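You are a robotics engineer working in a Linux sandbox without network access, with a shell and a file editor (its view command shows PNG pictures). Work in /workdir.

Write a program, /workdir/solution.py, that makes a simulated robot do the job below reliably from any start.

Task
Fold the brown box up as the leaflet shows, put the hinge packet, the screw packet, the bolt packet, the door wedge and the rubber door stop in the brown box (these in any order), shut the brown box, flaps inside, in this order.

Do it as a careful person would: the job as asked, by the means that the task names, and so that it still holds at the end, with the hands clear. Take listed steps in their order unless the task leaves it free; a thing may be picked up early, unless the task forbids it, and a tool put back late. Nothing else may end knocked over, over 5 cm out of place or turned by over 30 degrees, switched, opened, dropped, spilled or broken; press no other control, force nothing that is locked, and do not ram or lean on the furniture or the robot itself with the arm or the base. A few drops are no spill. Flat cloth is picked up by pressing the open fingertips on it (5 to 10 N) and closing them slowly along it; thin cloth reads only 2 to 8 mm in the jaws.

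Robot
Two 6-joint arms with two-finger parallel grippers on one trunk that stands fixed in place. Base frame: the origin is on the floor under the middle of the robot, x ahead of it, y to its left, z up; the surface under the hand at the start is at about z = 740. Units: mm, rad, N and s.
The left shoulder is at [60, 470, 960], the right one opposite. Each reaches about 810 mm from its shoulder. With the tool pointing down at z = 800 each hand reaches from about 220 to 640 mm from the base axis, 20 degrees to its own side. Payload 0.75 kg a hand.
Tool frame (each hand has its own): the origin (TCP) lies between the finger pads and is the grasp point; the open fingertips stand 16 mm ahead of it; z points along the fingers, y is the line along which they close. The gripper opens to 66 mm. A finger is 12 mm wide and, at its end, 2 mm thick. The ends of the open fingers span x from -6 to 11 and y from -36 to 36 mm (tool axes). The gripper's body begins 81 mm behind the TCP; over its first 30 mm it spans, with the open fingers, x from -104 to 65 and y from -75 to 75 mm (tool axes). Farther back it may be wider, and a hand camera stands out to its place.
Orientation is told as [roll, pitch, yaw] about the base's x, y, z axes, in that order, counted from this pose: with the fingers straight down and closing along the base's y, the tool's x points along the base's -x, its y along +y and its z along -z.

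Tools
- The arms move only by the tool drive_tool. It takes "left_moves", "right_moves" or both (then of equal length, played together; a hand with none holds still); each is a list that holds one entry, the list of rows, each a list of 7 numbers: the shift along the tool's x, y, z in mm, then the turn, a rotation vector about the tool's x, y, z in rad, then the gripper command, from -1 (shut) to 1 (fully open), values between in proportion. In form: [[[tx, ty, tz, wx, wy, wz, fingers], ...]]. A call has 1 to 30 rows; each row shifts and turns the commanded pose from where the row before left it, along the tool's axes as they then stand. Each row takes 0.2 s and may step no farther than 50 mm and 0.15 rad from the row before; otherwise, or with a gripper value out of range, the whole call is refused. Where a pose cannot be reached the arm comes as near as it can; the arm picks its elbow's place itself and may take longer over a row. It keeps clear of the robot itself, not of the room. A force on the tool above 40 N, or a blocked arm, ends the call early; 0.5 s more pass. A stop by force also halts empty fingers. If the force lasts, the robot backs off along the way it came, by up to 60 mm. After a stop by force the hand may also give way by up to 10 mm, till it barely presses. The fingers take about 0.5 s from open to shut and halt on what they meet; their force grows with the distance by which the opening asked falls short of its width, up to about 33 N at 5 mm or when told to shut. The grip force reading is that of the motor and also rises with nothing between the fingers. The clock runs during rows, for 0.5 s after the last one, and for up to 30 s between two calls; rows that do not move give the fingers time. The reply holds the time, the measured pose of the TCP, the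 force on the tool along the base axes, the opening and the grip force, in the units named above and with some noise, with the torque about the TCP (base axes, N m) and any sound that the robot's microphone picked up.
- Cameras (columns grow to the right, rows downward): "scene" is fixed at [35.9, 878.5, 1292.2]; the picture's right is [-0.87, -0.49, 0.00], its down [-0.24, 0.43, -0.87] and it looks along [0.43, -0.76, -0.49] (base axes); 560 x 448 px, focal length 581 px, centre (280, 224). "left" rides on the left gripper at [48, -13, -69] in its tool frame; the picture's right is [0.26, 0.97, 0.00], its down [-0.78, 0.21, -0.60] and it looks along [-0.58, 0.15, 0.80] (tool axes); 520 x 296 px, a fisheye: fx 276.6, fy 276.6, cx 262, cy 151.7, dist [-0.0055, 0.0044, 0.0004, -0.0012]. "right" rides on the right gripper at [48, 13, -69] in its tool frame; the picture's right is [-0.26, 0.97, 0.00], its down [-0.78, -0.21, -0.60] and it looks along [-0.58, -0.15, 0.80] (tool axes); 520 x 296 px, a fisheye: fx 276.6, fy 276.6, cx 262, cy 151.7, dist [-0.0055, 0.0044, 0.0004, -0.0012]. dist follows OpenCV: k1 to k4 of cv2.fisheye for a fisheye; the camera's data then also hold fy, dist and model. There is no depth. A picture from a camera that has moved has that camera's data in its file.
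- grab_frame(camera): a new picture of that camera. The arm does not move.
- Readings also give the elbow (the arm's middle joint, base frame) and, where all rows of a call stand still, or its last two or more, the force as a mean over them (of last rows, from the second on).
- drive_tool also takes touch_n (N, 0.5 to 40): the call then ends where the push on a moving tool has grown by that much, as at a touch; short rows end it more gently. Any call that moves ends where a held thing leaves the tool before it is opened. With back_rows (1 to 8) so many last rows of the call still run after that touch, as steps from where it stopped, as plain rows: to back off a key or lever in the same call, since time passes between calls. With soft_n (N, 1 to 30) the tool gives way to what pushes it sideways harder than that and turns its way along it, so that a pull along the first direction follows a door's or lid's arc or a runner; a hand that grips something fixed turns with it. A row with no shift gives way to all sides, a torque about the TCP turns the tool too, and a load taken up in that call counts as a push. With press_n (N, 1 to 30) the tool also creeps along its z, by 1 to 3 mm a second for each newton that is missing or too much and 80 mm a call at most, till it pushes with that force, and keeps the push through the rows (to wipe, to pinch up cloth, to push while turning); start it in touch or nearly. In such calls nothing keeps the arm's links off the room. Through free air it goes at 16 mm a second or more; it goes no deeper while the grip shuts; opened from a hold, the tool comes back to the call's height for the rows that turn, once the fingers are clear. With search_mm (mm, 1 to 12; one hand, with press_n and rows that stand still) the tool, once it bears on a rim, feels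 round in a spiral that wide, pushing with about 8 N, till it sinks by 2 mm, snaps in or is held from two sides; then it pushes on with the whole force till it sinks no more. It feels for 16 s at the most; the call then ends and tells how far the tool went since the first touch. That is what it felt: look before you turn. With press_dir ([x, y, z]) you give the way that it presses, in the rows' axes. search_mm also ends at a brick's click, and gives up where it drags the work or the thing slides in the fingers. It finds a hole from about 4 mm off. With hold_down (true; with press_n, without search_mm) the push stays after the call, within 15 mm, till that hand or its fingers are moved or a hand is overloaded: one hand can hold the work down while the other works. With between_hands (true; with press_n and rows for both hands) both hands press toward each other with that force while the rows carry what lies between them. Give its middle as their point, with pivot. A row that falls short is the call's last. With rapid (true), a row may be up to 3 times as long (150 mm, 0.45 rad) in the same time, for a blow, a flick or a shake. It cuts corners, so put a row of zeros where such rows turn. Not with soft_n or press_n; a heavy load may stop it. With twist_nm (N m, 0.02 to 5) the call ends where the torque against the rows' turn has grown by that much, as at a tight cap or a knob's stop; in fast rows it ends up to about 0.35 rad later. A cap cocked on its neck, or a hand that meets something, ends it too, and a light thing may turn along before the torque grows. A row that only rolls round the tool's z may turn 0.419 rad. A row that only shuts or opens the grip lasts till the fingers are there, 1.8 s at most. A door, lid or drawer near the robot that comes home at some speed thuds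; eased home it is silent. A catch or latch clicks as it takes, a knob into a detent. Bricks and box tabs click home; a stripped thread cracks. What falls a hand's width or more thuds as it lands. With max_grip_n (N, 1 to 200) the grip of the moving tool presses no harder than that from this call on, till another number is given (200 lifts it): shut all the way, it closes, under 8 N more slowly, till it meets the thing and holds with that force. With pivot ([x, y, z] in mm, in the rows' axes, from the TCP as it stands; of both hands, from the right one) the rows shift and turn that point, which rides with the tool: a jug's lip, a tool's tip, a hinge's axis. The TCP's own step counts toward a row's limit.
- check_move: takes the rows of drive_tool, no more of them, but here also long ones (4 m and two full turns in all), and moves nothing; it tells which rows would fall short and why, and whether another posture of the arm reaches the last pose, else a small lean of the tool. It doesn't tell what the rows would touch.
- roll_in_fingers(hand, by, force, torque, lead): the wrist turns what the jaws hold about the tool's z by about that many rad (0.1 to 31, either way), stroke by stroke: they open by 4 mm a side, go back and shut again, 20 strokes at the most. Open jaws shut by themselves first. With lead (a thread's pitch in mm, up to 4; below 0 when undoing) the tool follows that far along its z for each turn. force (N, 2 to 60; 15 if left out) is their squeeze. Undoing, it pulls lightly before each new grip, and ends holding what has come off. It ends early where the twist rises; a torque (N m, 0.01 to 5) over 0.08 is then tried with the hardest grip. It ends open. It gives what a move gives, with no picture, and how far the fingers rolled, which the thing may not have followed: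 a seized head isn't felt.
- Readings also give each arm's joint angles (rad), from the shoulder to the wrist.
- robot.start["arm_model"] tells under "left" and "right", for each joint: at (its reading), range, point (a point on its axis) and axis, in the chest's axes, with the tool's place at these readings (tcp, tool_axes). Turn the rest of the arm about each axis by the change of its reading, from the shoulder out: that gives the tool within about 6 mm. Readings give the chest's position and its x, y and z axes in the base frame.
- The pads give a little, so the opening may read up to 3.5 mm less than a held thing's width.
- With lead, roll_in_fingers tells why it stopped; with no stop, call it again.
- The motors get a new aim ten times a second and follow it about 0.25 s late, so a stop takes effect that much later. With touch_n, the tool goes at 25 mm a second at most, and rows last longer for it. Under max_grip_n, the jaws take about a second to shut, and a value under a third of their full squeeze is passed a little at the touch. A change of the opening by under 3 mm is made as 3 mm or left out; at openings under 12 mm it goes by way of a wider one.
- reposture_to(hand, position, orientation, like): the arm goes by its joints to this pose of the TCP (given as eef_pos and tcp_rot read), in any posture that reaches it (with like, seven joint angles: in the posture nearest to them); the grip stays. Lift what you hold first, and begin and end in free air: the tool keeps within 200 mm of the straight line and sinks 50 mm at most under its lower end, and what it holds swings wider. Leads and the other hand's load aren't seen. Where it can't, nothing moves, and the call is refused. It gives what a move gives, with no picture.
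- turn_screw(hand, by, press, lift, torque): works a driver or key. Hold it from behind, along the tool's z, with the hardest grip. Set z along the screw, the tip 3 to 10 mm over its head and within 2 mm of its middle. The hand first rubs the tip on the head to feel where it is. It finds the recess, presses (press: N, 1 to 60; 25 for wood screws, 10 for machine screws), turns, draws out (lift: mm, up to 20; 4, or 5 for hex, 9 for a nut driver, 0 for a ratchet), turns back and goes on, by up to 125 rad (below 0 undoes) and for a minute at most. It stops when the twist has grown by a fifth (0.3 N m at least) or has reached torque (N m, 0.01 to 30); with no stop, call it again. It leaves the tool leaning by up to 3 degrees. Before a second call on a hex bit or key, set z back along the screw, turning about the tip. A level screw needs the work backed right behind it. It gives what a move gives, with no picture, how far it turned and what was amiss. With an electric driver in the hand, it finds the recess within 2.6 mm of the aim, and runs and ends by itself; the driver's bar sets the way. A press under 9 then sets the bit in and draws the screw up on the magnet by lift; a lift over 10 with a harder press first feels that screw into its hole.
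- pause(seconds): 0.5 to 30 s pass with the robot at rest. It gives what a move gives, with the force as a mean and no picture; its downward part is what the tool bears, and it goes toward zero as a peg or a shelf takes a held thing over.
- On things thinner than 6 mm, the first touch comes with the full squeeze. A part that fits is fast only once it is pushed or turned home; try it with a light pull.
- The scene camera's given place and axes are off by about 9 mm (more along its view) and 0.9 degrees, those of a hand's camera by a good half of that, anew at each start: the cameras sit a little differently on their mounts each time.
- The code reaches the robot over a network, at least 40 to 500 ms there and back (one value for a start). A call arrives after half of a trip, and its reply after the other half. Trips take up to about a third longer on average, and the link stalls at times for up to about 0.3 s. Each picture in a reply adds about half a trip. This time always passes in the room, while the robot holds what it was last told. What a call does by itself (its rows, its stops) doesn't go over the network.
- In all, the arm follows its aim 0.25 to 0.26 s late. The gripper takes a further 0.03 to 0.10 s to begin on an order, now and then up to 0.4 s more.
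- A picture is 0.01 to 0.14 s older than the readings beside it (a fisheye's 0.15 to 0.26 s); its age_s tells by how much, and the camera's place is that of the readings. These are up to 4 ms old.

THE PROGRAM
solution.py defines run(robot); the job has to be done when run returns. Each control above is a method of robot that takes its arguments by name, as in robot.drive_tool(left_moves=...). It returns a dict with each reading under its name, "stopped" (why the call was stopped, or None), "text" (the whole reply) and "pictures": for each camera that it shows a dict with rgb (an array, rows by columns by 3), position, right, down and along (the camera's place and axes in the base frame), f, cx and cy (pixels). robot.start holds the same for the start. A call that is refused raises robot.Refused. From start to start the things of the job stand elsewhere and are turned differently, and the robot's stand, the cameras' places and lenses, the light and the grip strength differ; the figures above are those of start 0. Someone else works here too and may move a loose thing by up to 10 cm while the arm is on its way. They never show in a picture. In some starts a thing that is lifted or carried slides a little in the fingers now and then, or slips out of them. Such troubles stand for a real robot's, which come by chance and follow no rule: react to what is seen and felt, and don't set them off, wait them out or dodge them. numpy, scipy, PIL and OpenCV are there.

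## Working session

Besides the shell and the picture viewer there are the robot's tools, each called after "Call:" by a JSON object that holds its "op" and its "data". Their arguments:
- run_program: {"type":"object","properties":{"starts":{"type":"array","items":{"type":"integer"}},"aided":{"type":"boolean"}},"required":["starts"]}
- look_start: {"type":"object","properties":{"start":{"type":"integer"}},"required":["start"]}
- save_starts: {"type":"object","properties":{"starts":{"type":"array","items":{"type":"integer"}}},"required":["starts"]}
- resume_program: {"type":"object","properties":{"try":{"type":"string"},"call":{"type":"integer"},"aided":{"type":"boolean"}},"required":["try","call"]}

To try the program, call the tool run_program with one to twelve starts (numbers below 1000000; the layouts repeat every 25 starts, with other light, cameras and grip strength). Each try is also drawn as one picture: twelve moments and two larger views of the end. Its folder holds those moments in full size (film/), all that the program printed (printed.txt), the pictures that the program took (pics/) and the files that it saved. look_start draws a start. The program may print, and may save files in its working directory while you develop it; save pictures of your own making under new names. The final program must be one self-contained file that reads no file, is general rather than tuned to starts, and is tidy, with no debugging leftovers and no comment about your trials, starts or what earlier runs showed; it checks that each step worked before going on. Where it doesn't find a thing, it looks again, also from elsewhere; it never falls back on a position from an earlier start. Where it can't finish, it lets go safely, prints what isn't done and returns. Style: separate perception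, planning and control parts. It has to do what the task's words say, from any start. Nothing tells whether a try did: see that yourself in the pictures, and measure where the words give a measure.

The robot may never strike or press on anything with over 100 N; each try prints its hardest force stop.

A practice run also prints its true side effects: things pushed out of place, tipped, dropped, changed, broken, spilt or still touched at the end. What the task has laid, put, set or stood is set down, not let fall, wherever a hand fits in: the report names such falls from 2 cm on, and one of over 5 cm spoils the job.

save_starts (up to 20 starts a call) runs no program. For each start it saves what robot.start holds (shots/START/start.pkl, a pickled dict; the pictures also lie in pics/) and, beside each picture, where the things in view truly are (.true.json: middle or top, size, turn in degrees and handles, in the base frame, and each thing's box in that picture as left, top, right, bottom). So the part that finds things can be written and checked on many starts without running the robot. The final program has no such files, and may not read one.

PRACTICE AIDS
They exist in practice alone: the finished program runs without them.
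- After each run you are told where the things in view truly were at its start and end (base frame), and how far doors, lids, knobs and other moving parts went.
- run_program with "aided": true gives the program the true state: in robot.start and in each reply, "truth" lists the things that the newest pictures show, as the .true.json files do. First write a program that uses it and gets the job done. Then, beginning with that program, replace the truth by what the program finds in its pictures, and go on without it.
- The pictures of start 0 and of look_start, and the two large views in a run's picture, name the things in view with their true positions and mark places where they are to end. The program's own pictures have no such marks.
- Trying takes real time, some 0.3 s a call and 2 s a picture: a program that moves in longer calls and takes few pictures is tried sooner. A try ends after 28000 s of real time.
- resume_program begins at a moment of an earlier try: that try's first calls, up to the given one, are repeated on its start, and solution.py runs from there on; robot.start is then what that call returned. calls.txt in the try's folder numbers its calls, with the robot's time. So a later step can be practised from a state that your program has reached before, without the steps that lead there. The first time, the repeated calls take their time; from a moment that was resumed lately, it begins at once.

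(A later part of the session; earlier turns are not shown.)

```bash
cd /workdir; sed -n 1,400p src/e_plan.py
```

```text
# ======================================================================================
# Planning
# ======================================================================================

Goal = namedtuple('Goal', 'point axes offset force opening')
Call = namedtuple('Call', 'correction options')
NEARLY_SHUT = 157               # how far back wall and lid are bent together when the flap is taken in hand
TUCKED = 108                    # the angle at which the flap of the lid passes behind the front wall


def tool_of(goal):
    return Pose(goal.point - goal.axes @ goal.offset, goal.axes)


class Script:
    """Rows for one hand, cut into calls. It begins with a pose that the hand reaches through free air.

    Each row puts the point `offset` of the tool at `point` and has it push with `force`.
    They are given in the script's frame and kept in the base frame.
    """

    def __init__(self, frame, point, axes, opening=OPEN, offset=TIP, force=(0, 0, 0)):
        self.frame, self.steps = frame, []
        self._add(Goal(vec(*point), axes, vec(*offset), vec(*force), opening))

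    def _add(self, goal):
        self.last, frame = goal, self.frame
        self.steps.append(goal._replace(point=frame.outward(goal.point), axes=frame.axes @ goal.axes,
                                        force=frame.axes @ goal.force))

    def to(self, point=None, axes=None, opening=None, force=None, offset=None, pace=1.0, rows=1):
        """A straight move; what is left out stays as it is."""
        old = self.last
        new = Goal(*(was if wanted is None else np.array(wanted, float)
                     for was, wanted in zip(old, (point, axes, offset, force, opening))))
        twist = rotvec_of(old.axes.T @ new.axes)
        length = max(np.linalg.norm(new.point - old.point), np.linalg.norm(new.offset - old.offset))
        count = int(np.ceil(max(rows, length / (35 * pace), np.linalg.norm(twist) / (0.131 * pace),
                                np.linalg.norm(new.force - old.force) / 4) - 0.05))
        for u in np.arange(1, count + 1) / count:
            self._add(Goal(*(a + (b - a) * u for a, b in zip(old, new)))._replace(axes=old.axes @ rotation(twist * u)))
        return self

    def by(self, shift, **how):
        return self.to(self.last.point + shift, **how)

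    def grip(self):
        return self.to(opening=0, rows=3).to(rows=2).call()

    def call(self, **options):
        self.steps.append(Call(None, options))
        return self

    def settle(self):
        """End the call and correct the hand's aim by where it has come to rest, which is in free air."""
        self.steps.append(Call('place', {}))
        return self

    def ease_to(self, point):
        """A move that ends slowly, after which the aim is corrected."""
        way = self.last.point - point
        return self.to(point + unit(way) * min(12, np.linalg.norm(way) / 2)).to(point, rows=3).settle()

    def bear(self, **options):
        """End the call and correct the hand's downward push by the force that it feels."""
        self.steps.append(Call('force', options))
        return self

    @property
    def goals(self):
        return [step for step in self.steps if isinstance(step, Goal)]


# ---- What the arms can reach

GRIPPER_BODY = np.array([(x, y * s, -81.0) for x, y in ((20, 75), (-20, 75), (65, 35), (-104, 30)) for s in (1, -1)])
JOINT_MARGIN = vec(0.05, 0.02, 0.05, 0.08, 0.08, 0.08)


def joint_path(arm, script):
    """The joint angles along a script, or None if the arm cannot follow it."""
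    path = []
    for goal in script.goals:
        tool = tool_of(goal)
        q = arm.inverse(tool) - arm.errors[:6]
        x, _, z = tool.outward(GRIPPER_BODY).T
        off_room = (x < max(595, goal.point[0]) + 0.45 * (z - TABLE)).all() and z.min() > TABLE + 22
        if x.min() < arm.trunk + 30:
            sent = arm.joints_for(tool) + arm.give(q, goal.force, goal.axes @ goal.offset)
            x, _, z = arm.forward(sent).outward(GRIPPER_BODY).T
        off_trunk = (x > arm.trunk - 36 * (z > 960)).all()
        smooth = q[4] > 0.17 and (not path or np.abs(q - path[-1]).max() < 0.5)
        if not (arm.stretch(tool) < 588 and off_trunk and off_room and smooth
                and (q > arm.LOWEST + JOINT_MARGIN).all() and (q < arm.HIGHEST - JOINT_MARGIN).all()):
            return None
        path.append(q)


def headroom(obstacle, tip):
    """How high the fingertips have to be here for the hand to pass over the obstacle's points."""
    distance = np.linalg.norm(obstacle[:, :2] - tip[:2], axis=1)
    return np.max(obstacle[:, 2] + np.interp(distance, (60, 115, 165, 265), (22, -60, -60, -260)))


def choose(arm, write, orientations, both_rolls=True, roll=0.0, then=lambda script: script):
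    """The script for the first orientation that the arm can follow, with the wrist rolled nearest to `roll`.

    `then` adds what has to be possible afterwards.
    """
    for axes in orientations:
        paths = [(joint_path(arm, then(write(each))), each) for each in (axes, rolled(axes))[:1 + both_rolls]]
        efforts = [(np.abs(path[:, 5] - roll).max(), each) for path, each in paths if path is not None]
        if efforts:
            return write(min(efforts, key=lambda pair: pair[0])[1])
    raise OutOfReach(f'the {arm.name} hand cannot reach')


def is_possible(plan, *arguments):
    try:
        plan(*arguments)
    except OutOfReach:
        return False
    return True


def swung(axes, most, step=4):
    """An orientation, then ever farther swung about the line along which the fingers close."""
    return [turn(axes[:, 1], angle) @ axes for angle in sorted(np.arange(-most, most + 1, step), key=abs)]


def leaned(arm, frame, point, axes, most, step=4):
    """An orientation, then ever more leaning toward the shoulder or away from the trunk."""
    ways = [np.cross(UP, way) @ frame.axes for way in (arm.shoulder - frame.outward(point), X)]
    return [axes] + [turn(way, angle) @ axes for angle in range(step, most + 1, step) for way in ways]


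def fingertip(axes, way, opening):
    """The lowest corner of the fingertip that lies toward `way`, in the tool frame."""
    return TIP + (-np.clip(axes[2, 0] * 100, -5, 5), np.sign(axes[:, 1] @ way) * (opening / 2 + 1), 0)


def aim_camera(arm, frame, target, distance, axes):
    sight = axes @ unit((-0.38, 0.15 * arm.side, 1))
    return Script(frame, target - sight * distance + axes @ (TIP - arm.mount.origin), axes).to().call()


def plan_look(arm, frame, target, axes, distance, roll=0.0, both_rolls=True):
    orientations = leaned(arm, frame, target, axes, 40)
    return choose(arm, lambda each: aim_camera(arm, frame, target, distance, each), orientations, both_rolls, roll)


def plan_calibration(arm, blank, count):
    """Views of the flat blank from many sides and with many rolls of the wrist."""
    random, views = np.random.default_rng(0), []
    for spin in (0, -90, 90, -170, -45, 45, -135, 0, -90, 90)[:count]:
        for _ in range(200):
            axes = turn(X, random.uniform(-35, 35)) @ turn(Y, random.uniform(-35, 35)) @ turn(UP, spin * arm.side) @ DOWN
            target = blank.outward((random.uniform(-70, 70), random.uniform(-110, 240), 0))
            script = aim_camera(arm, BASE, target, random.uniform(220, 330), axes)
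            path, (x, _, z) = joint_path(arm, script), script.last.point
            if path is not None and 260 < x < 520 and z > TABLE + 80 and path[0, 4] > 0.35:
                views.append((path[0, 5], script))
                break
    return [script for _, script in sorted(views, key=lambda pair: pair[0])]


# ---- Folding

Flap = namedtuple('Flap', 'hinge outward length')


def flap_of(name, along):
    """A flap of the lying blank, with the point of its hinge at which it is worked."""
    panel = PANELS[name]
    if name == 'wall top':
        return Flap(vec(along, -132, 0), panel.outward, 49.0)
    hinge = panel.hinge + np.abs(np.cross(panel.outward, UP)) * along
    return Flap(hinge, panel.outward, ((panel.outline - hinge) @ panel.outward).max())


def rest_after(peak):
    """The angle to which a crease springs back."""
    return 0.63 * (peak - 17.5) + 1.3


def reach_of(flap, angle):
    """How far the flap's edge stands out beyond its crease, seen from above."""
    return flap.length * cos(angle) + CARD * sin(angle)


def stand_for(flap, angle):
    """How far behind the crease the inner finger stands, so that the outer one comes down beside the flap."""
    return min(flap.length + 6, OPEN - 5 - reach_of(flap, angle))


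def crease_stroke(length, angle, stand, peak):
    """One finger stands on the card behind the crease while the other lifts the flap by its edge and bends it.

    Returns (tilt of the hand, angle of the flap, opening) for the part in which the edge sticks to the finger,
    and for the part in which it slides.
    """
    def state(tilt, bend):
        if bend <= 90 + tilt:
            return tilt, bend, length * cos(bend - tilt) + CARD * sin(bend - tilt) + stand * cos(tilt) - CARD * sin(tilt)
        return tilt, bend, (CARD + stand * sin(bend) + CARD * cos(bend)) / sin(bend - tilt)

    sticking, sliding = [], []
    for tilt in np.linspace(0, 38, 9):
        bend = tilt + np.degrees(np.arcsin(min(1, sin(angle) + stand / length * sin(tilt))))
        sticking.append(state(tilt, bend))
        if bend - tilt >= 56:
            end = peak if stand > 0.72 * length else min(peak, 132)
            for bend in np.linspace(bend, end, int(max(0, end - bend) / 8) + 2)[1:]:
                tilt = max(tilt, min(38, bend - 65)) if bend < 140 else np.interp(bend, (140, 155, 178), (38, 32, 7))
                sliding.append(state(tilt, bend))
            break
    return sticking, sliding


def add_stroke(script, flap, angle, stand, peak):
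    """Go on from a pinch: bend the flap, let go of it and lift the hand."""
    spot, level = script.last.point, script.last.axes
    sticking, sliding = crease_stroke(flap.length, angle, stand, peak)

    def hand(tilt, opening, squeeze=0):
        return dict(axes=turn(np.cross(flap.outward, UP), tilt) @ level, opening=max(0, opening - squeeze),
                    offset=fingertip(level, -flap.outward, opening))

    for k, (tilt, _, opening) in enumerate(sticking[1:], 1):
        script.to(**hand(tilt, opening, 8), pace=0.65)
        if k in (3, 6, len(sticking) - 1):
            script.bear(max_grip_n=8 if k > 3 else 12 if angle < 12 else 10)
    for tilt, _, opening in sliding:
        script.to(**hand(tilt, opening, 2), force=script.last.force * (1, 1, 0) - 16 * UP, pace=0.46, rows=2)
    if sliding:
        script.to(rows=2).call(max_grip_n=18)
    tilt, _, opening = (sticking + sliding)[-1]
    script.to(**hand(tilt, opening + 4), force=-12 * UP)
    for tilt, _, opening in [state for state in sliding[-2::-1] if state[1] > 130]:
        script.to(**hand(tilt, opening + 4), pace=0.6)
    script.to(**hand(min(tilt, 20), OPEN), rows=5).to(**hand(4, OPEN), force=-2 * UP)
    return script.to(spot + UP * 5, force=0 * UP).to(spot + UP * 70).call()


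def plan_pinch(arm, frame, flap, angle, peak):
    """Stand one finger behind a crease and close the other on the flap's edge, so that a stroke can follow."""
    stand = stand_for(flap, angle)
    spot, width = flap.hinge - flap.outward * (stand + 1) + UP * 2 * CARD, stand + reach_of(flap, angle)

    def write(axes):
        axes = turn(np.cross(flap.outward, UP), -2.6 if angle < 12 else 0) @ axes
        script = Script(frame, spot + UP * 60, axes, offset=fingertip(axes, -flap.outward, OPEN))
        script.ease_to(spot + UP * (flap.length * sin(min(angle, 40)) + 9))
        script.to(spot + UP * 6, pace=0.3).to(spot, force=-2 * UP, pace=0.15).to(force=-20 * UP).to().call()
        script.to(opening=width - (14 if angle < 33 else 8), offset=fingertip(axes, -flap.outward, width),
                  force=-20 * UP - flap.outward * (4.5 + 1.5 * frame.axes[0] @ flap.outward))
        return script.bear(max_grip_n=12 if angle < 12 else 10)

    return choose(arm, write, swung(tool_axes(-UP, flap.outward), 40),
                  then=lambda script: add_stroke(script, flap, angle, stand, peak))


def plan_hold(arm, frame, y, away, opening=OPEN):
    """Press the card onto the table with a hand that leans away, its camera toward the other hand."""
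    spot = vec(0, y, 2 * CARD)
    axes = tool_axes(-UP - away, X)
    axes = axes if axes[:, 0] @ away < 0 else rolled(axes)

    def write(axes):
        script = Script(frame, spot + UP * 90, axes, opening, TIP + X * 4).ease_to(spot + UP * 18)
        return script.to(spot, force=-2 * UP, pace=0.15).to(force=-15 * UP).to().call()

    return choose(arm, write, swung(axes, 16), both_rolls=False)


def plan_overbend(arm, frame, flap, angle):
    """Sweep a standing wall as far inward as it goes, with the outer finger."""
    hinge, radius, peak = flap.hinge + UP * CARD, 42, 146

    def ray(bend):
        return flap.outward * cos(bend) + UP * sin(bend)

    def contact(bend):
        if bend >= 90:
            return hinge + ray(bend) * radius - ray(bend + 90) * CARD
        return hinge + ray(bend) * flap.length - ray(bend + 90) * CARD - UP * (flap.length - radius)

    def write(axes):
        beside = contact(angle) + flap.outward * 10
        script = Script(frame, beside + UP * 50, axes, offset=fingertip(axes, flap.outward, OPEN - 2))
        script.ease_to(beside + UP * 22).to(beside, pace=0.35).to(contact(angle), pace=0.17)
        for bend in np.linspace(angle, peak, int((peak - angle) / 6) + 2)[1:]:
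            script.to(contact(bend), force=ray(bend + 90) * 5.5 * min(1, (bend - angle) / 50))
        script.to(force=-flap.outward * 6 - UP * 14).bear().to(force=-flap.outward * 9 - UP * 22).to().bear()
        script.to(force=-flap.outward * 10 - UP * 26).to(rows=2).call().to(force=ray(peak + 90) * 4, rows=3)
        for bend in np.linspace(peak, 105, 6)[1:]:
            script.to(contact(bend), force=0 * UP)
        return script.to(contact(95) + flap.outward * 12).by(UP * 50).call()

    return choose(arm, write, swung(tool_axes(-UP, flap.outward), 40))


def plan_ear(arm, box, side, end, peak):
    """Pinch an ear of a standing side, swing it in beyond its place and bring it back."""
    name = sided('back ear' if end > 0 else 'front ear', side)
    hinge = vec(side * (SIDE_X + 32 * cos(box.angles[sided('side', side)])), end * EAR_Y, 33)
    angle = box.angles.get(name, 0)
    angle = angle if angle > 0 else min(0, angle + 14)          # the open fingers take in a slightly splayed ear

    def write(axes):
        def at(bend):
            return hinge + turn(UP, bend * side * end) @ Y * end * 38, turn(UP, max(bend, bend / 4) * side * end) @ axes

        point, entry = at(angle)
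        script = Script(box.pose, point + UP * 60, entry, 40).ease_to(point + UP * 32).to(point, pace=0.4).grip()
        for bend in np.linspace(angle, peak, int((peak - angle) / 7.5) + 2)[1:]:
            script.to(*at(bend))
        script.to(rows=2).call()
        for bend in np.linspace(peak, 88, 12)[1:]:
            script.to(*at(bend))
        return script.to(opening=30, rows=3).by(UP * 60).call()

    return choose(arm, write, leaned(arm, box.pose, hinge, tool_axes(-UP, X), 3, 3))


def front_ray(angle):
    return vec(0, -cos(angle), sin(angle))


def on_inner_wall(wall, folds, radius=44.7):
    """A point of the inner wall when the front wall and the two folds of its top have these angles."""
    return vec(0, -END_Y, CARD) + WALL * front_ray(wall) + 6.7 * front_ray(wall + folds / 2) + radius * front_ray(wall + folds)


def behind_inner_wall(folds, radius=32):
    """Where a fingertip pushes the inner wall of the standing front wall down, and which way."""
    normal = front_ray(182 + folds)
    return on_inner_wall(92, folds, radius) - 3 * normal, normal


def plan_crimp(arm, frame, folds):
    """Pinch the narrow top of the lying front wall and bend it over, then lift the wall by it.

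    Without the pinch, the weaker of the top's two creases would take all the bending.
    """
    def write(axes):
        def hand(tilt, opening):
            return dict(axes=turn(X, tilt) @ axes, opening=opening, offset=fingertip(axes, -Y, opening))

        def top(wall):
            return vec(0, -END_Y - 3, 5) + WALL * front_ray(wall)

        start = vec(0, on_inner_wall(0, folds)[1] - 18, 3)
        script = Script(frame, start + UP * 90, **hand(38, OPEN)).ease_to(start + UP * 17)
        script.to(start, pace=0.17).to((0, -165, 3), pace=0.17).to((0, -150, 5), **hand(0, 45), pace=0.5).call()
        script.to((0, -138, 3), **hand(0, 16), force=-6 * UP, pace=0.1).to(force=Y * 4 - UP * 16)
        script.to((0, -130, 3), **hand(0, 0), rows=4).to(rows=2).call()
        script.to(**hand(-32, 0), pace=0.6).to(rows=2).to(top(0), **hand(-22, 0), force=0 * UP).call()
        for wall in np.linspace(0, 75, 11)[1:]:
            script.to(top(wall))
        script.to(rows=2).to(top(55), pace=0.3).to(top(38), **hand(-10, 0), pace=0.3).call()
        return script.to(opening=44, offset=TIP, rows=3).by(UP * 70).call()

    return choose(arm, write, swung(tool_axes(-UP, Y), 8))


def plan_roll(arm, frame, wall):
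    """Push the half-raised front wall upright with the outer finger, then its inner wall down with the inner finger.

    The hand leans so far that the inner wall's edge swings through between the fingers and ends under the inner one.
    """
    def write(axes):
        def hand(tilt, opening, way=-Y):
            return dict(axes=turn(X, tilt) @ axes, opening=opening, offset=fingertip(axes, way, opening))

        def behind_wall(angle, gap=0):
            tilt = np.interp(angle, (10, 90), (25, 54))
            corner = vec(0, -END_Y, CARD) + WALL * front_ray(angle) - 3 * front_ray(angle + 90)
            point = corner - np.interp(angle, (30, 70), (10, 7)) * front_ray(max(angle, 90 - tilt)) - gap * front_ray(180 - tilt)
            return dict(point=np.maximum(point, (-np.inf, -np.inf, 5)), **hand(tilt, OPEN))

        first = behind_wall(wall, np.interp(wall, (30, 50), (14, 9)))
        script = Script(frame, **{**first, 'point': first['point'] - first['axes'][:, 2] * 75}).ease_to(first['point'])
        for angle in np.linspace(wall - 5, 90, int((90 - wall) / 6) + 2):
            script.to(**behind_wall(angle), force=front_ray(angle + 90) * np.interp(angle, (wall - 5, 80), (0, 4)), pace=0.35)
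        script.to().call().to(**hand(54, 42), rows=3)
        point, normal = behind_inner_wall(118)
        return script.to(**hand(10, 42), pace=0.7).to(point, **hand(0, 40, Y), force=normal * 6, pace=0.6).to().call()

    return choose(arm, write, swung(tool_axes(-UP, Y), 8))


def take_wall(script):
    """Go on from a roll, till the fingers have the front wall and the inner wall between them down to the floor.

    The inner fingertip stays on the inner wall's face till that is steep; before, its edge would jam between the pads.
    """
```

```bash
cd /workdir; sed -n 400,710p src/e_plan.py
```

```text
    """
    axes = script.last.axes

    def hand(opening):
        return dict(opening=opening, offset=fingertip(axes, Y, opening))

    script.to(**hand(41), rows=3).to(behind_inner_wall(132)[0], **hand(36), pace=0.15)
    script.to((0, -63, 23), **hand(20), force=-3 * UP, pace=0.1).to().call()
    return script.to((0, -59, 9), **hand(24), force=-6 * UP, pace=0.12).call()


def plan_straddle(arm, frame):
    """Put the open fingers astride the rolled wall."""
    def write(axes):
        return Script(frame, (0, -76, 110), axes, 36).ease_to(vec(0, -76, 66)).to((0, -76, 16), pace=0.3)

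    return choose(arm, write, swung(tool_axes(-UP, Y), 8))


def rock_wall(script, width):
    """Squeeze the rolled wall with a hand that leans inward and then rights itself.

    The inner finger so rises with the inner wall while its tabs ride over the floor to their slots.
    """
    level = tool_axes(-UP, Y * np.sign(script.last.axes[1, 1]))
    top, lean = vec(0, -END_Y - CARD, 49), turn(X, -9) @ level

    def on_outer_finger(opening):
        return fingertip(level, -Y, opening - 2) - UP * 43

    script.to(top, lean, width + 6, -8 * UP, on_outer_finger(width + 6), pace=0.3).call(max_grip_n=12)
    script.to(opening=0, offset=on_outer_finger(width + 3), rows=3)
    return script.to(axes=turn(X, 1) @ level, offset=on_outer_finger(max(10, width - 9)), rows=7).to(rows=2).call()


def leave_wall(script):
    """Let go of the squeezed wall so gently that its tabs stay over their slots."""
    script.to(axes=turn(X, -5) @ script.last.axes, rows=3).call().to(rows=3).call(max_grip_n=14)
    script.to(opening=20, rows=6).call(max_grip_n=14)
    return script.by(UP * 5, force=0 * UP, rows=3).to(opening=OPEN, rows=3).by(UP * 70)


def plan_press(arm, frame, top, force):
    """Press on the top of the box with both open fingers."""
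    def write(axes):
        script = Script(frame, top + UP * 45, axes).ease_to(top + UP * 14).to(top, pace=0.15)
        return script.to(force=-force * UP).to(rows=2).to(force=0 * UP).by(UP * 45).call()

    return choose(arm, write, swung(tool_axes(-UP, X), 8))


def plan_drag(arm, box, station):
    """Pinch a standing wall and slide the box to a station."""
    goal = box.pose.inverse().then(station)
    count = int(max(np.linalg.norm(goal.origin), abs(goal.yaw) * 3.5) / 15) + 1
    walls = [(flap_of(name, along), box.angles[name]) for along in (0, -45, 45)
             for name in ('front wall', 'right side', 'left side') if 55 < box.angles.get(name, 0) < 110]
    for wall, angle in walls:
        upward = wall.outward * cos(angle) + UP * sin(angle)
        point = wall.hinge + upward * 27 + (Y * 3.3 if wall.outward[1] else 0)

        def write(axes):
            script = Script(box.pose, point + UP * 65, axes, 44).ease_to(point + UP * 38).to(point, pace=0.4).grip()
            for u in np.arange(1, count + 1) / count:
                step = Pose(goal.origin * u, turn(UP, goal.yaw * u))
                script.to(step.outward(point), step.axes @ axes)
            return script.to(rows=2).to(opening=44, rows=3).by(UP * 65).call()

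        try:
            return choose(arm, write, [axes for along in (upward + UP, UP, UP - wall.outward * 0.15)
                                       for axes in swung(tool_axes(-along, wall.outward), 12)])
        except OutOfReach:
            continue
    raise OutOfReach(f'the {arm.name} hand finds no wall to drag the box by')


# ---- The lid

def back_ray(angle):
    return vec(0, cos(angle), sin(angle))


def on_lid(wall, lid, along, above=0.0):
    """A point `along` the lid from its hinge and `above` its inner face's middle plane."""
    return vec(0, END_Y, CARD) + WALL * back_ray(wall) + along * back_ray(wall + lid) + above * back_ray(wall + lid + 90)


def from_the_front(lean):
    """A hand that reaches in from the front wall's side, its camera on top."""
    axes = tool_axes(back_ray(lean - 90), X)
    return axes if axes[2, 0] > 0 else rolled(axes)


def plan_steady(arm, box, side):
    """Hold the box down by a side wall, clear of the lid's way."""
    point = vec(side * (SIDE_X + 33 * cos(box.angles[sided('side', side)])), -34, 34)

    def write(axes):
        script = Script(box.pose, point + UP * 65, axes, 30).ease_to(point + UP * 35)
        return script.to(point, pace=0.3).grip().to(force=-10 * UP).call()

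    return choose(arm, write, swung(from_the_front(45), 12), both_rolls=False)


def plan_break_back_wall(arm, box, side):
    """Pinch a wing of the lying lid and swing lid and back wall up as one."""
    angle, peak = max(0, box.angles.get('back wall', 0)), 65
    across = X * side * (WING_X + 14 * cos(box.angles[sided('lid wing', side)]))

    def write(axes):
        def at(bend):
            return on_lid(bend, 0, 80, 14) + across, turn(X, bend) @ axes

        point, entry = at(angle)
        script = Script(box.pose, point + UP * 80, entry, 36).ease_to(point + UP * 42 - X * side * 5)
        script.to(point, pace=0.35).grip()
        for bend in np.linspace(angle, peak, 16)[1:]:
            script.to(*at(bend))
        script.to(rows=2).call()
        for bend in np.linspace(peak, 28, 9)[1:]:
            script.to(*at(bend))
        return script.to(opening=40, rows=3).by(-script.last.axes[:, 2] * 70).call()

    axes = turn(Y, -10 * side) @ tool_axes(-back_ray(68), X)
    return choose(arm, write, swung(axes, 8))


def on_lid_outside(total):
    """Where the lid is pushed, when back wall and lid are bent by `total` together."""
    along = np.interp(total, (20, 90, 135), (120, 110, 95))
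    return on_lid(min(total, 90), max(0, total - 90), along, -np.interp(total, (15, 30), (9, 3)))


def lid_under(tip):
    """The angle of the lid when it bears against a fingertip and the back wall is upright."""
    _, y, z = tip - on_lid(90, 0, 0)
    return np.degrees(np.arctan2(-y, z)) + 0.6


BEHIND_LID = tool_axes(-back_ray(45), Y)


def push_lid(script, start, end, force=2.5):
    """Add the rows that push the lid on from one angle to another."""
    axes = max((BEHIND_LID, rolled(BEHIND_LID)), key=lambda axes: axes[:, 0] @ script.last.axes[:, 0])
    for total in np.linspace(start, end, int(abs(end - start) / 4.5) + 2)[1:]:
        tilt = np.interp(total, (100, 160), (0, 18))
        script.to(on_lid_outside(total), turn(X, tilt) @ axes, force=back_ray(total + 90) * force)
    return script


def plan_raise_lid(arm, box, total):
    """Get behind the lid with shut fingers and push it up."""
    _, y, z = on_lid(box.angles['back wall'], box.angles.get('lid', 0), 115) - Y * END_Y
    start = np.degrees(np.arctan2(z, y))
    behind = on_lid_outside(start) + (0, 60, -20)

    def write(axes):
        script = Script(box.pose, behind * (1, 1, 0) + UP * (z + 110), axes, 0).ease_to(behind)
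        return push_lid(script.to(on_lid_outside(start) - UP * 20), start, total, 2)

    return choose(arm, write, [BEHIND_LID])


def plan_raise_bent_lid(arm, box, total):
    """The same for a lid that has sprung open: the back wall has to be upright first, or the wings catch on the ears."""
    wall, lid = box.angles['back wall'], box.angles['lid']
    behind = on_lid(wall, lid, 12, -3) + Y * 30

    def write(axes):
        script = Script(box.pose, behind + (0, 60, 130), axes, 0).ease_to(behind)
        for bend in np.linspace(wall, 90, 8):
            script.to(on_lid(bend, lid, 12, -3), force=back_ray(bend + lid + 90) * 4, pace=0.3)
        return push_lid(script.to(on_lid_outside(total), pace=0.3), total, total, 2)

    return choose(arm, write, [BEHIND_LID])


def plan_fence(arm, box):
    """Stand the fingertips before the front wall, so that the box cannot slide that way."""
    def write(axes):
        return Script(box.pose, (0, -170, 90), axes).ease_to(vec(0, -105, 32)).to((0, -90, 32), pace=0.3).call()

    return choose(arm, write, swung(from_the_front(45), 8), both_rolls=False)


def on_flap(box, lid, flap, radius):
    """A point on the outside of the lid's flap and the normal into it."""
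    wall = box.angles['back wall']
    normal = back_ray(wall + lid + flap + 90)
    return on_lid(wall, lid, LID) + radius * back_ray(wall + lid + flap) - CARD * normal, normal


def plan_tuck(arm, box):
    """Bend the flap of the nearly shut lid in, so that it points behind the front wall."""
    lid, rest = box.angles['lid'], box.angles['lid flap']

    def write(axes):
        point, _ = on_flap(box, lid, rest, 28)
        script = Script(box.pose, point + (0, -45, 25), axes, offset=TIP + X * 5).ease_to(point - Y * 14)
        for flap in np.linspace(rest, TUCKED, 9):
            point, normal = on_flap(box, lid, flap, 28)
            script.to(point, force=normal * (flap - rest) / 6, pace=0.15)
        return script.to().call()

    return choose(arm, write, swung(from_the_front(35), 8), both_rolls=False)


def follow_flap(script, box, start, end):
    """Add the rows that keep the flap bent in while the lid comes down."""
    count = int((end - start) / 4.5) + 1
    for lid, radius in zip(np.linspace(start, end, count + 1)[1:], np.linspace(28, 26, count + 1)[1:]):
        script.to(on_flap(box, lid, TUCKED - (lid - start) / 2, radius)[0])
    return script


# ---- The fittings

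WAYS = np.array([(cos(a), sin(a)) for a in range(0, 360, 5)])


def gap(a, b):
    """The distance between the convex hulls of two sets of points, seen from above; negative if they overlap."""
    return ((b[:, :2] @ WAYS.T).min(0) - (a[:, :2] @ WAYS.T).max(0)).max()


def footprint(box):
    return box.pose.outward(Shape(box.angles).edge_points(slice(None, None, 3)))


def room_taken(box):
    """Points for the hands to keep clear of; a half-raised lid is taken to stand rather high."""
    if not 14 < box.angles.get('back wall', 0) < 60:
        return footprint(box)
    return np.vstack([footprint(box), footprint(Box(box.pose, {**box.angles, 'back wall': 48, 'lid': 8}))])


Grasp = namedtuple('Grasp', 'point axes width')


def finger_prints(fitting, grasp, opening, height):
    """The room that each open finger takes up below a height."""
    return [fitting.pose.outward(grasp.point + np.array(
        [(x * (6 + 0.22 * up), sign * (opening / 2 + out * (2 + 0.3 * up)), -up)
         for x in (-1, 1) for out in (0, 1) for up in (0, height)]) @ grasp.axes.T) for sign in (1, -1)]


def grasps(fitting, lean):
    """Ways to hold a fitting, in its own frame, with the hand leaning by no more than `lean`; the best first."""
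    length, width, height = fitting.size
    if fitting.is_round:
        closings = [(turn(UP, angle - fitting.pose.yaw) @ X, width) for angle in range(0, 180, 15)]
    else:
        closings = [(Y, width)] + [(X, length)] * bool(length < 58 and fitting.name in PACKETS)
    point = vec(fitting.stance.hold, 0, max(4.0, height - 18))
    for swing in sorted(range(-lean, lean + 1, 5), key=abs):
        for closing, span in closings:
            yield Grasp(point, turn(closing, swing) @ tool_axes(-UP, closing), span)


def walls_of(box):
    shape = Shape(box.angles)
    return [box.pose.outward(shape.places[name].outward(PANELS[name].outline))
            for name in ('left side', 'right side', 'inner wall', 'left back ear', 'right back ear')]


Transfer = namedtuple('Transfer', 'pick place put_back target width')


def plan_transfer(arm, fitting, targets, obstacles, height, lean):
    """Scripts to pick a fitting up, to set it down in one of the target poses, and to put it back.

    `height` is how high it arrives over the target. A round thing ends with the fingers closing along the target's y.
    """
    def set_down(grasp, axes, target, height):
        script = Script(target, grasp.point + UP * height, axes, 0).to().settle()
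        return script.to(grasp.point + UP * 8, pace=0.3).to(grasp.point, pace=0.12).to().call()

    for grasp in grasps(fitting, lean):
        opening = next((each for each, up in ((OPEN, 20), (grasp.width + 16, 20), (grasp.width + 9, 0)) if each <= OPEN and all(
            gap(finger, obstacle) > 2 for finger in finger_prints(fitting, grasp, each, up) for obstacle in obstacles)), None)
        if opening is None:
            continue
        spin = turn(UP, fitting.is_round * (90 - np.degrees(np.arctan2(grasp.axes[1, 1], grasp.axes[0, 1]))))
        options = []
        for axes in (grasp.axes, rolled(grasp.axes)):
            pick = Script(fitting.pose, grasp.point + UP * 70, axes, opening).ease_to(grasp.point + UP * 32)
            pick.to(grasp.point, pace=0.15).to().call(touch_n=16)
            path = joint_path(arm, pick)
            for target in targets if path is not None else ():
                target = Pose(target.origin, target.axes @ spin)
                place = set_down(grasp, axes, target, TABLE + height - target.origin[2])
                end = joint_path(arm, place)
                if end is not None:
                    options.append((abs(path[0, 5]) + abs(end[0, 5] - path[0, 5]),
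                                    Transfer(pick, place, set_down(grasp, axes, fitting.pose, 40), target, grasp.width)))
        if options:
            return min(options, key=lambda option: option[0])[1]
    raise OutOfReach(f'the {arm.name} hand cannot take the {fitting.name}')


def plan_draw(arm, fitting, shift):
    """Press on a fitting with shut fingers and slide it."""
    top = fitting.pose.outward((fitting.stance.hold * (1.8 if fitting.size[2] < 25 else 0), 0, fitting.size[2]))

    def write(axes):
        script = Script(BASE, top + UP * 60, axes, 0).ease_to(top + UP * 14).to(top, pace=0.15)
        script.to(force=-6 * UP).by(shift, force=-6 * UP + unit(shift) * 2, pace=0.35).to().call()
        return script.to(force=0 * UP).by(UP * 60).call()

    return choose(arm, write, leaned(arm, BASE, top, tool_axes(-UP, np.cross(UP, shift)), 48))
```

```bash
cd /workdir; cat src/f_control.py; cat dev/lj.sh; dev/lj.sh 078_start64 290 345 lw
```

```text
# ======================================================================================
# Control
# ======================================================================================

class Blocked(Trouble):
    """A move was stopped by force or fell short."""


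class Slipped(Trouble):
    """The carried thing left the fingers."""


class Hand:
    """Plays scripts on one arm, allowing for its misreadings, its give and its friction."""

    FRICTION = vec(3.3, 1.1, 9, 2.8, 2.4, 6.4) / 1000               # rad by which a moving joint trails
    FRICTION_BY_LOAD = vec(0, 1.4, 0, 0, 0, 0) / 1000               # rad / N m
    DROOP = vec(0, -1.9, -3.4, -11.6, -11.7, 0) / 1000              # rad / N m
    FIRST_LEAD = vec(-2, -10, -9, 0, -1.5, 1.7) / 1000

    def __init__(self, rig, name):
        self.rig, self.name, self.arm = rig, name, Arm(name)
        self.carrying = 0.0             # the width of the fitting in the fingers
        self.heading = np.zeros(6)      # which way each joint has last been driven, from -1 to 1
        self.bias = np.zeros(6)         # by how much each joint needs more command than the model says
        self.push_gain = 1.0            # the same for the force, as a factor
        self.lead = np.zeros(6)         # by how much the command is ahead to overcome friction
        self.goal = Goal(None, None, TIP, None, OPEN)
        self.resync()
        self.command = self.arm.forward(self.joints + self.FIRST_LEAD)

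    def reading(self, what):
        return self.rig.reply[f'{self.name}_{what}']

    @property
    def read_pose(self):
        axes = Rotation.from_euler('xyz', self.reading('tcp_rot')).as_matrix() * [-1, 1, -1]
        return Pose(vec(*self.reading('eef_pos')), axes)

    @property
    def joints(self):
        return self.arm.inverse(self.read_pose)

    @property
    def tool(self):
        return self.arm.true_tool(self.joints)

    @property
    def miss(self):
        """How far the hand is off its goal."""
        return self.tool.outward(self.goal.offset) - self.goal.point

    def resync(self):
        """Start afresh from where the hand is."""
        self.queue, self.command = [], self.read_pose
        self.adopt()

    def adopt(self):
        """Take the present pose as the goal."""
        self.goal = self.goal._replace(point=self.tool.outward(self.goal.offset), axes=self.tool.axes, force=np.zeros(3))

    def script(self, frame=BASE):
        """A script that goes on from the present goal."""
        goal = self.goal
        return Script(frame, frame.inward(goal.point), frame.axes.T @ goal.axes, goal.opening, goal.offset,
                      goal.force @ frame.axes)

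    def _queue(self, goal):
        q = self.arm.joints_for(tool_of(goal))
        load = self.arm.gravity(q)
        friction = self.FRICTION + self.FRICTION_BY_LOAD * np.abs(load)
        self.heading = np.clip(self.heading + 4 * (q - self.arm.joints_for(tool_of(self.goal))) / friction, -1, 1)
        self.lead = self.heading * friction * np.interp(-goal.force[2], (4, 12), (0.9, 0.75))
        if not goal.force.any():
            self.push_gain = 1.0
        give = self.arm.give(q, goal.force * (1, 1, self.push_gain), goal.axes @ goal.offset)
        self.queue.append((self.arm.forward(q + give + self.lead + self.DROOP * load + self.bias), goal.opening))
        self.goal = goal

    def insist(self):
        """Queue the present goal once more."""
        self._queue(self.goal)

    def _travel(self, goal):
        """Queue a move along a straight line in the joints, lifted where the fingertips would dip or meet the box."""
        start, end, opening = tool_of(self.goal), tool_of(goal), self.goal.opening
        q0, q1 = self.arm.inverse(start), self.arm.inverse(end)
        angle = max(np.linalg.norm(rotvec_of(start.axes.T @ end.axes)), np.abs(q1 - q0).max())
        count = int(np.ceil(max(np.linalg.norm(end.origin - start.origin) / 38, angle / 0.13) - 1e-3))
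        heights = start.outward(TIP)[2], end.outward(TIP)[2]
        for k in range(count + 1) if count > 1 else ():
            tool = self.arm.forward(q0 + (q1 - q0) * k / count)
            tip = tool.outward(TIP)
            tip[0] = max(tip[0], min(280, start.outward(TIP)[0], end.outward(TIP)[0]))
            height = max(tip[2], np.interp(k, (0, count), heights), headroom(self.rig.obstacle, tip))
            if 0 < k < count or height > tip[2] + 8:
                self._queue(Goal(vec(*tip[:2], height), tool.axes, TIP, np.zeros(3),
                                 np.interp(k, (0, min(count, 4)), (opening, goal.opening))))
        if count or opening != goal.opening:
            self._queue(goal)

    def prepare(self, script):
        """Queue a script that has no calls of its own."""
        self._travel(script.steps[0])
        for goal in script.goals[1:]:
            self._queue(goal)

    def play(self, script):
        self._travel(script.steps[0])
        for step in script.steps[1:]:
            if isinstance(step, Goal):
                self._queue(step)
            else:
                self.rig.run(**step.options)
                if step.correction == 'place':
                    self.settle()
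                elif step.correction == 'force':
                    self.bear()
        self.rig.run()

    def settle(self):
        """Correct the aim by where the hand has come to rest."""
        for attempt in range(4):
            q = self.joints
            lacking = self.arm.joints_for(tool_of(self.goal)) - q
            self.bias += lacking * np.where(lacking * self.heading > 0, 0.8, 0.4) * (np.abs(self.heading) > 0.7)
            if np.linalg.norm(self.miss) < 3 + attempt / 2 or attempt == 3:
                return
            matters = np.abs(lacking) * np.linalg.norm(self.arm.jacobian(q)[:3], axis=0) > 1.2
            self.heading[matters] = np.where(lacking * self.heading > 0, 1, 0.8)[matters] * np.sign(lacking[matters])
            self.insist()
            self.rig.run()

    def bear(self):
        """Correct the downward push by the force that the hand feels, less what its own friction takes."""
        friction = np.linalg.solve(self.arm.jacobian(self.joints).T, self.arm.STIFFNESS * self.lead * 1000)
        wanted, felt = -self.goal.force[2], self.reading('contact_force')[2] + np.clip(friction[2], -7, 7)
        self.push_gain = np.clip(self.push_gain + 0.8 * np.clip(wanted - felt, -8, 8) / wanted, 0.5, 1.6)

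    def rows(self, waypoints):
        """Rows of drive_tool that lead from the commanded pose through the waypoints."""
        rows, at = [], self.command
        for pose, opening in waypoints:
            step = at.inverse().then(pose)
            rows.append([*map(float, step.origin), *map(float, rotvec_of(step.axes)),
                         float(np.clip(opening / 33 - 1, -1, 1))])
            at = pose
        return rows

    def view(self):
        picture = self.rig.hear(self.rig.robot.grab_frame(camera=self.name))['pictures'][self.name]
        return View(picture, self.arm, self.reading('width'))


class Rig:
    """Both hands and the link to the robot."""

    ROWS = 30                   # of one call

    def __init__(self, robot):
        self.robot, self.reply = robot, robot.start
        self.clicks = 0
        self.obstacle = np.zeros((1, 3))        # points of the box, which travelling hands keep above
        self.left, self.right = self.hands = Hand(self, 'left'), Hand(self, 'right')
        for hand in self.hands:
            hand.arm.mount = hand.read_pose.inverse().then(stated_camera(robot.start['pictures'][hand.name]))

    @staticmethod
    def _within_row_limits(hands):
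        """The hands' queues, of one length, split where a step is too long for one row."""
        length = max(len(hand.queue) for hand in hands)
        paths = [[] for _ in hands]
        for k in range(length):
            ends = [hand.queue[min(k, len(hand.queue) - 1)] for hand in hands]
            starts = [path[-1][0] if path else hand.command for hand, path in zip(hands, paths)]
            steps = [(end.origin - start.origin, rotvec_of(start.axes.T @ end.axes))
                     for start, (end, _) in zip(starts, ends)]
            parts = int(max(max(np.linalg.norm(shift) / 49, np.linalg.norm(twist) / 0.148) for shift, twist in steps)) + 1
            for path, start, (shift, twist), (_, opening) in zip(paths, starts, steps, ends):
                path += [(Pose(start.origin + shift * u, start.axes @ rotation(twist * u)), opening)
                         for u in np.arange(1, parts + 1) / parts]
        return paths

    def hear(self, reply):
        self.clicks += str(reply.get('heard', '')).count('click')
        return reply

    def run(self, max_grip_n=200, **options):
        """Play what the hands have queued."""
        while hands := [hand for hand in self.hands if hand.queue]:
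            paths = self._within_row_limits(hands)
            moves = {f'{hand.name}_moves': [hand.rows(path[:self.ROWS])] for hand, path in zip(hands, paths)}
            self.reply = self.hear(self.robot.drive_tool(**moves, max_grip_n=max_grip_n, **options))
            if self.reply['stopped']:
                self._after_stop(dict(zip(hands, paths)))
                continue
            for hand, path in zip(hands, paths):
                hand.command, hand.queue = path[:self.ROWS][-1][0], path[self.ROWS:]
            for hand in hands:
                self._check_reach(hand)

    def _after_stop(self, paths):
        """A stop sets both commands to where the hands are. Go on if it was only card that slid from the fingers."""
        stop = self.reply['stopped']
        slid = 'left the tool' in stop
        lost = any(hand.reading('width') < hand.carrying - 9 for hand in paths)
        if lost or not slid:
            for hand in self.hands:
                hand.resync()
            raise (Slipped if lost else Blocked)(stop)
        done = int(re.search(r'row (\d+)', stop).group(1))
        for hand in self.hands:
            hand.command = hand.read_pose
            if hand in paths:
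                hand.queue = paths[hand][min(done, len(paths[hand]) - 1):]
            else:
                hand.insist()

    def _check_reach(self, hand):
        """Keep farther off the robot's body from now on if that was in the way; give up if the hand fell far short."""
        for note in (text for key, text in self.reply.items() if key.startswith(hand.name) and 'out of reach' in key):
            if 'body' in note:
                hand.arm.trunk += 4
            if max(map(float, re.findall(r'short by ([\d.]+) mm', note)), default=99) > 8:
                hand.resync()
                raise Blocked(f'the {hand.name} hand fell short in {note}')

    def together(self, scripts):
        """Play a script for each hand at the same time."""
        for hand, script in scripts.items():
            hand.prepare(script)
        self.run()
#!/bin/bash
cd /workdir/dev; python3 lg.py "$@" | paste -sd' ' | sed 's/ \([0-9]\{3\} [rl ]\)/\n\1/g; s/  */ /g'
290 look [398.5 60.6 739.3] -179 {}
291 l [391 243 758] [392 192 799] z[-1 -38] F[-1 -0 3] w65.7 g0 
292 l [394 246 758] [395 194 798] z[0 -38] F[-2 1 -2] w65.7 g0 
293 l [398 247 760] [398 195 800] z[0 -38] F[-1 0 -3] w65.7 g0 
294 l [405 217 748] [406 172 748] z[1 0] F[-4 8 3] w44.9 g1 
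295 l [402 195 742] [403 188 742] z[1 -0] F[-0 4 14] w7.1 g10 
296 l [403 191 749] [403 188 748] z[1 22] F[5 -6 -2] w2.9 g33 
297 l [402 182 776] [402 179 775] z[1 10] F[8 -8 -6] w2.2 g33 
298 l [400 206 850] [401 162 843] z[1 10] F[0 -0 -2] w44.2 g0 
299 l [403 298 894] [337 296 894] z[0 -27] F[6 -2 -2] w65.9 g0 
300 look [398.1 59.2 737.9] -179 {'front wall': 28, 'wall top': 43, 'inner wall': 20}
301 l [401 192 747] [402 136 782] z[1 -32] F[-5 2 3] w65.9 g0 
302 l [401 189 746] [401 133 780] z[1 -32] F[-1 1 2] w65.9 g0 
303 l [397 191 743] [397 134 777] z[0 -31] F[-0 -0 2] w65.9 g0 
304 l [393 142 779] [393 103 832] z[-1 -54] F[0 2 1] w65.9 g0 
305 l [397 147 773] [398 107 773] z[-0 1] F[-4 2 4] w39.8 g2 
306 l [398 142 761] [398 122 761] z[0 0] F[1 -1 1] w20.2 g3 stopped in row 11 (left hand): the held thing left the tool;
307 l [397 142 758] [397 123 758] z[0 -0] F[0 -2 1] w19.7 g2 stopped in row 1 (left hand): the held thing left the tool; 
308 l [396 143 758] [396 124 758] z[0 0] F[-2 -1 1] w19.9 g3 
309 l [397 144 745] [397 121 745] z[0 1] F[-3 1 3] w23.2 g1 
310 l [397 145 744] [397 121 744] z[0 1] F[-3 2 3] w23.4 g2 
311 l [397 145 744] [397 121 744] z[0 1] F[-1 2 3] w23.4 g2 
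312 l [397 145 744] [397 122 744] z[0 1] F[-2 1 3] w23.4 g2 
313 l [398 150 747] [398 123 743] z[1 9] F[-7 7 14] w28.1 g6 
314 l [399 142 744] [400 133 744] z[1 -0] F[5 -6 3] w8.3 g27 
315 l [399 144 744] [399 135 743] z[1 4] F[-4 3 5] w8.4 g27 
316 l [399 144 744] [399 135 743] z[1 4] F[-3 2 6] w8.8 g15 
317 l [400 152 744] [400 133 743] z[0 5] F[-3 4 9] w20.0 g0 
318 l [400 174 819] [401 109 814] z[1 4] F[0 -1 -3] w65.8 g0 
319 l [405 186 935] [340 185 935] z[1 1] F[4 -7 -1] w65.8 g0 
320 look [401.7 57.6 738.5] -179 {'front wall': 52, 'wall top': 50, 'inner wall': 60}
321 l [340 436 969] [340 370 968] z[-0 1] F[5 -3 1] w65.8 g0 
322 l [339 437 968] [339 371 967] z[-0 1] F[5 -2 0] w65.8 g0 
323 l [339 437 968] [339 371 967] z[-0 1] F[5 -1 0] w65.8 g0 
324 l [339 437 968] [339 371 967] z[-0 1] F[4 -1 -0] w65.8 g0 
325 l [339 437 968] [339 371 967] z[-0 1] F[3 -1 0] w65.8 g0 
326 l [406 247 913] [340 245 912] z[1 0] F[-6 4 -1] w65.8 g0 
327 look [404.5 62.2 738.9] -179 {}
328 l [402 182 765] [403 131 807] z[1 -40] F[-4 4 4] w65.8 g0 
329 l [402 178 765] [402 127 807] z[1 -40] F[-4 3 3] w65.8 g0 
330 l [398 142 783] [399 104 836] z[0 -54] F[-0 2 3] w65.9 g0 
331 l [403 150 775] [404 110 775] z[-0 1] F[-4 3 2] w39.6 g2 
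332 l [402 144 760] [402 124 760] z[0 0] F[-0 -1 3] w20.3 g1 
333 l [400 144 744] [400 120 743] z[0 0] F[-4 3 4] w23.7 g1 
334 l [400 144 743] [401 120 743] z[0 0] F[-2 2 4] w23.7 g1 
335 l [400 144 743] [401 120 743] z[0 0] F[-3 3 3] w23.7 g2 
336 l [400 144 743] [401 120 743] z[0 0] F[-1 2 5] w23.7 g1 
337 l [400 146 747] [401 119 742] z[0 9] F[-5 6 12] w27.4 g4 
338 l [402 138 743] [402 130 743] z[1 -1] F[5 -6 3] w8.3 g26 
339 l [402 141 743] [402 133 743] z[0 4] F[-3 2 7] w8.4 g28 
340 l [402 141 743] [402 133 743] z[0 4] F[-0 -0 8] w8.7 g15 
341 l [402 151 744] [402 131 742] z[-0 4] F[-3 2 10] w19.7 g0 
342 l [402 172 820] [403 107 815] z[0 4] F[0 -1 -3] w65.9 g0 
343 l [407 182 935] [341 181 935] z[-0 0] F[4 -6 -0] w65.9 g0 
344 look [408.3 58.1 738.6] -179 {'front wall': 52, 'wall top': 52, 'inner wall': 59}
345 l [343 429 967] [342 363 968] z[0 -1] F[5 -2 0] w65.9 g0 
```

```bash
cd /workdir; dev/lj.sh 078_start60 500 540 lrw; ls runs/078_start60/pics | tail -20; grep -n "STANCES" -A16 src/c_model.py | head -60
```

```text
500 look [405.4 10.7 740.5] -179 {'back wall': 36, 'lid': 7}
501 l [284 41 810] [313 42 810] z[1 -45] F[-1 0 3] w29.6 g0 r [339 -370 970] [339 -436 970] z[-0 0] F[1 -0 0] w65.9 g0 
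502 l [300 39 778] [302 39 778] z[1 -46] F[-1 2 3] w2.1 g21 r [339 -370 970] [339 -436 970] z[-0 0] F[2 0 -0] w65.9 g0 
503 l [301 39 777] [303 39 777] z[1 -46] F[-2 3 13] w2.1 g20 r [339 -370 970] [339 -436 970] z[-0 0] F[-0 -1 0] w65.9 g0 
504 l [301 39 777] [303 39 777] z[1 -46] F[-2 2 13] w2.1 g20 r [409 -258 829] [409 -258 829] z[-1 45] F[2 0 2] w0.0 g16 
505 l [301 39 777] [303 39 777] z[1 -46] F[-2 1 13] w2.1 g20 r [409 -18 873] [409 -18 873] z[-1 38] F[-6 -7 2] w0.0 g16 
506 l [281 64 840] [317 65 840] z[1 -45] F[3 -5 -4] w36.0 g0 r [408 -17 873] [408 -17 873] z[-1 38] F[-3 -4 1] w0.0 g16 
507 l [372 161 872] [438 163 872] z[1 -45] F[-1 0 -4] w65.9 g0 r [408 -17 873] [408 -17 873] z[-1 38] F[-1 -4 1] w0.0 g17 
508 l [372 161 873] [438 162 873] z[1 -45] F[-2 -1 -4] w65.9 g0 r [405 15 826] [405 15 826] z[-1 28] F[-5 -7 3] w0.0 g16 
509 l [401 128 946] [467 130 946] z[1 -35] F[-0 0 -4] w65.9 g0 r [405 15 826] [405 15 826] z[-1 28] F[-4 -6 2] w0.0 g15 
510 look [406.8 18. 737.1] -179 {'lid flap': 71, 'back wall': 90, 'lid': 68}
511 l [377 114 834] [443 115 835] z[1 -35] F[-4 3 2] w65.9 g0 r [405 15 826] [405 15 826] z[-1 28] F[-4 -6 2] w0.0 g16 
512 l [375 112 833] [441 113 833] z[1 -35] F[1 -0 2] w65.9 g0 r [405 15 826] [405 15 826] z[-1 28] F[-3 -6 2] w0.0 g16 
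513 l [370 78 824] [435 79 824] z[0 -35] F[-5 8 2] w65.9 g0 r [405 16 825] [405 16 825] z[-1 28] F[-4 -5 3] w0.0 g16 
514 l [368 87 794] [434 87 794] z[0 -35] F[1 6 3] w65.9 g0 r [411 26 817] [411 26 817] z[-0 27] F[-10 -15 17] w0.0 g16 
515 l [371 151 836] [437 151 837] z[0 -35] F[5 -3 -3] w65.9 g0 r [409 28 805] [409 28 805] z[-0 27] F[-2 -4 4] w0.0 g16 
516 l [371 151 836] [436 152 836] z[0 -35] F[4 -4 -3] w65.9 g0 r [404 24 821] [404 24 821] z[-1 28] F[7 8 -2] w0.0 g16 
517 l [400 132 941] [466 133 941] z[0 -35] F[-1 0 -4] w65.9 g0 r [404 23 822] [404 23 822] z[-0 28] F[7 9 -2] w0.0 g15 
518 look [403.8 17.4 739.5] 174 {'lid flap': 88, 'back wall': 89, 'lid': 92}
519 l [373 119 824] [439 120 824] z[0 -35] F[-5 4 0] w65.9 g0 r [404 23 822] [404 23 822] z[-0 28] F[5 8 -1] w0.0 g16 
520 l [365 74 816] [431 74 816] z[0 -36] F[-4 6 2] w65.9 g0 r [405 23 822] [405 23 822] z[-0 28] F[4 7 -2] w0.0 g16 
521 l [365 81 791] [431 81 791] z[0 -36] F[0 5 10] w65.9 g0 r [408 29 820] [408 29 820] z[-0 28] F[-12 -18 19] w0.0 g16 
522 l [371 151 825] [437 152 825] z[0 -35] F[5 -3 -3] w65.9 g0 r [410 32 819] [410 32 819] z[0 28] F[-6 -12 16] w0.0 g16 
523 l [370 152 825] [436 152 825] z[0 -35] F[5 -4 -2] w65.9 g0 r [403 24 820] [403 24 820] z[-1 28] F[8 8 -3] w0.0 g15 
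524 l [399 131 941] [465 132 940] z[0 -35] F[1 -0 -4] w65.9 g0 r [404 23 821] [404 23 821] z[-1 28] F[7 7 -3] w0.0 g16 
525 look [409.4 13.2 739.4] 175 {'lid flap': 88, 'back wall': 89, 'lid': 91}
526 l [373 119 822] [439 120 822] z[1 -35] F[-5 2 2] w65.9 g0 r [404 23 821] [404 23 821] z[-1 28] F[6 7 -2] w0.0 g16 
527 l [366 75 814] [432 76 814] z[0 -36] F[-3 6 3] w65.9 g0 r [404 23 822] [404 23 822] z[-1 28] F[6 6 -2] w0.0 g16 
528 l [367 81 791] [433 80 791] z[0 -36] F[-2 6 11] w65.9 g0 r [407 28 819] [407 28 819] z[-0 28] F[-12 -19 19] w0.0 g16 
529 l [372 153 824] [438 154 824] z[0 -35] F[4 -3 -2] w65.9 g0 r [409 32 819] [409 32 819] z[0 28] F[-7 -11 16] w0.0 g16 
530 l [371 153 824] [437 154 824] z[0 -35] F[5 -3 -4] w65.9 g0 r [403 24 820] [403 24 820] z[-1 28] F[7 9 -3] w0.0 g16 
531 l [398 133 940] [464 134 940] z[1 -35] F[-1 0 -3] w65.9 g0 r [403 24 820] [403 24 820] z[-1 28] F[6 8 -2] w0.0 g16 
532 look [409.6 28.5 740.3] 174 {'lid flap': 88, 'back wall': 90, 'lid': 91}
533 l [399 133 941] [464 134 941] z[1 -35] F[1 0 -4] w65.9 g0 r [406 24 893] [406 24 893] z[-0 28] F[-0 -0 -3] w0.0 g16 
534 l [398 132 942] [464 133 942] z[1 -35] F[2 0 -3] w65.9 g0 r [343 -367 971] [343 -433 971] z[-0 0] F[4 2 0] w65.9 g0 
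535 l [409 204 895] [343 204 895] z[0 -28] F[6 -3 -1] w65.9 g0 r [341 -368 971] [342 -434 970] z[-1 0] F[5 3 1] w65.9 g0 
536 look [419.5 8.2 738.3] -179 {'lid flap': 64, 'back wall': 93, 'lid': 72}
537 l [450 58 826] [384 58 826] z[0 -1] F[-1 2 22] w65.9 g0 r [341 -369 970] [341 -435 970] z[-1 0] F[4 1 1] w65.9 g0 
538 l [450 58 826] [384 58 826] z[0 -1] F[-4 5 34] w65.9 g0 r [341 -369 970] [341 -435 970] z[-1 0] F[3 2 1] w65.9 g0 
539 l [450 58 826] [385 58 826] z[0 -1] F[2 -2 4] w65.9 g0 r [341 -369 970] [341 -435 970] z[-1 0] F[2 1 0] w65.9 g0 stopped in row 1 (left hand): the force on the tool passed i
540 l [454 56 875] [388 55 875] z[-0 -1] F[0 -1 -3] w65.9 g0 r [341 -369 970] [341 -435 970] z[-1 0] F[0 0 0] w65.9 g0 
580_left.json
580_left.png
587_left.json
587_left.png
591_left.json
591_left.png
599_left.json
599_left.png
606_left.json
606_left.png
612_left.json
612_left.png
618_left.json
618_left.png
619_scene.json
619_scene.png
620_left.json
620_left.png
621_right.json
621_right.png
155:STANCES = {'hinge packet': _packet(84, 44, 19), 'screw packet': _packet(56, 40, 20), 'bolt packet': _packet(80, 32, 19),
156-           'door wedge': _wedge(), 'rubber door stop': _puck()}
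157:PACKETS = [name for name in STANCES if 'packet' in name]
158-
159-
160-class Fitting(namedtuple('Fitting', 'name stance pose')):
161-    """One of the things to be packed, as it lies."""
162-
163-    @property
164-    def corners(self):
165-        return self.pose.outward(self.stance.corners)
166-
167-    @property
168-    def size(self):
169-        return np.ptp(self.stance.corners, axis=0)
170-
171-    @property
172-    def is_round(self):
173-        return abs(self.size[0] - self.size[1]) < 1
```

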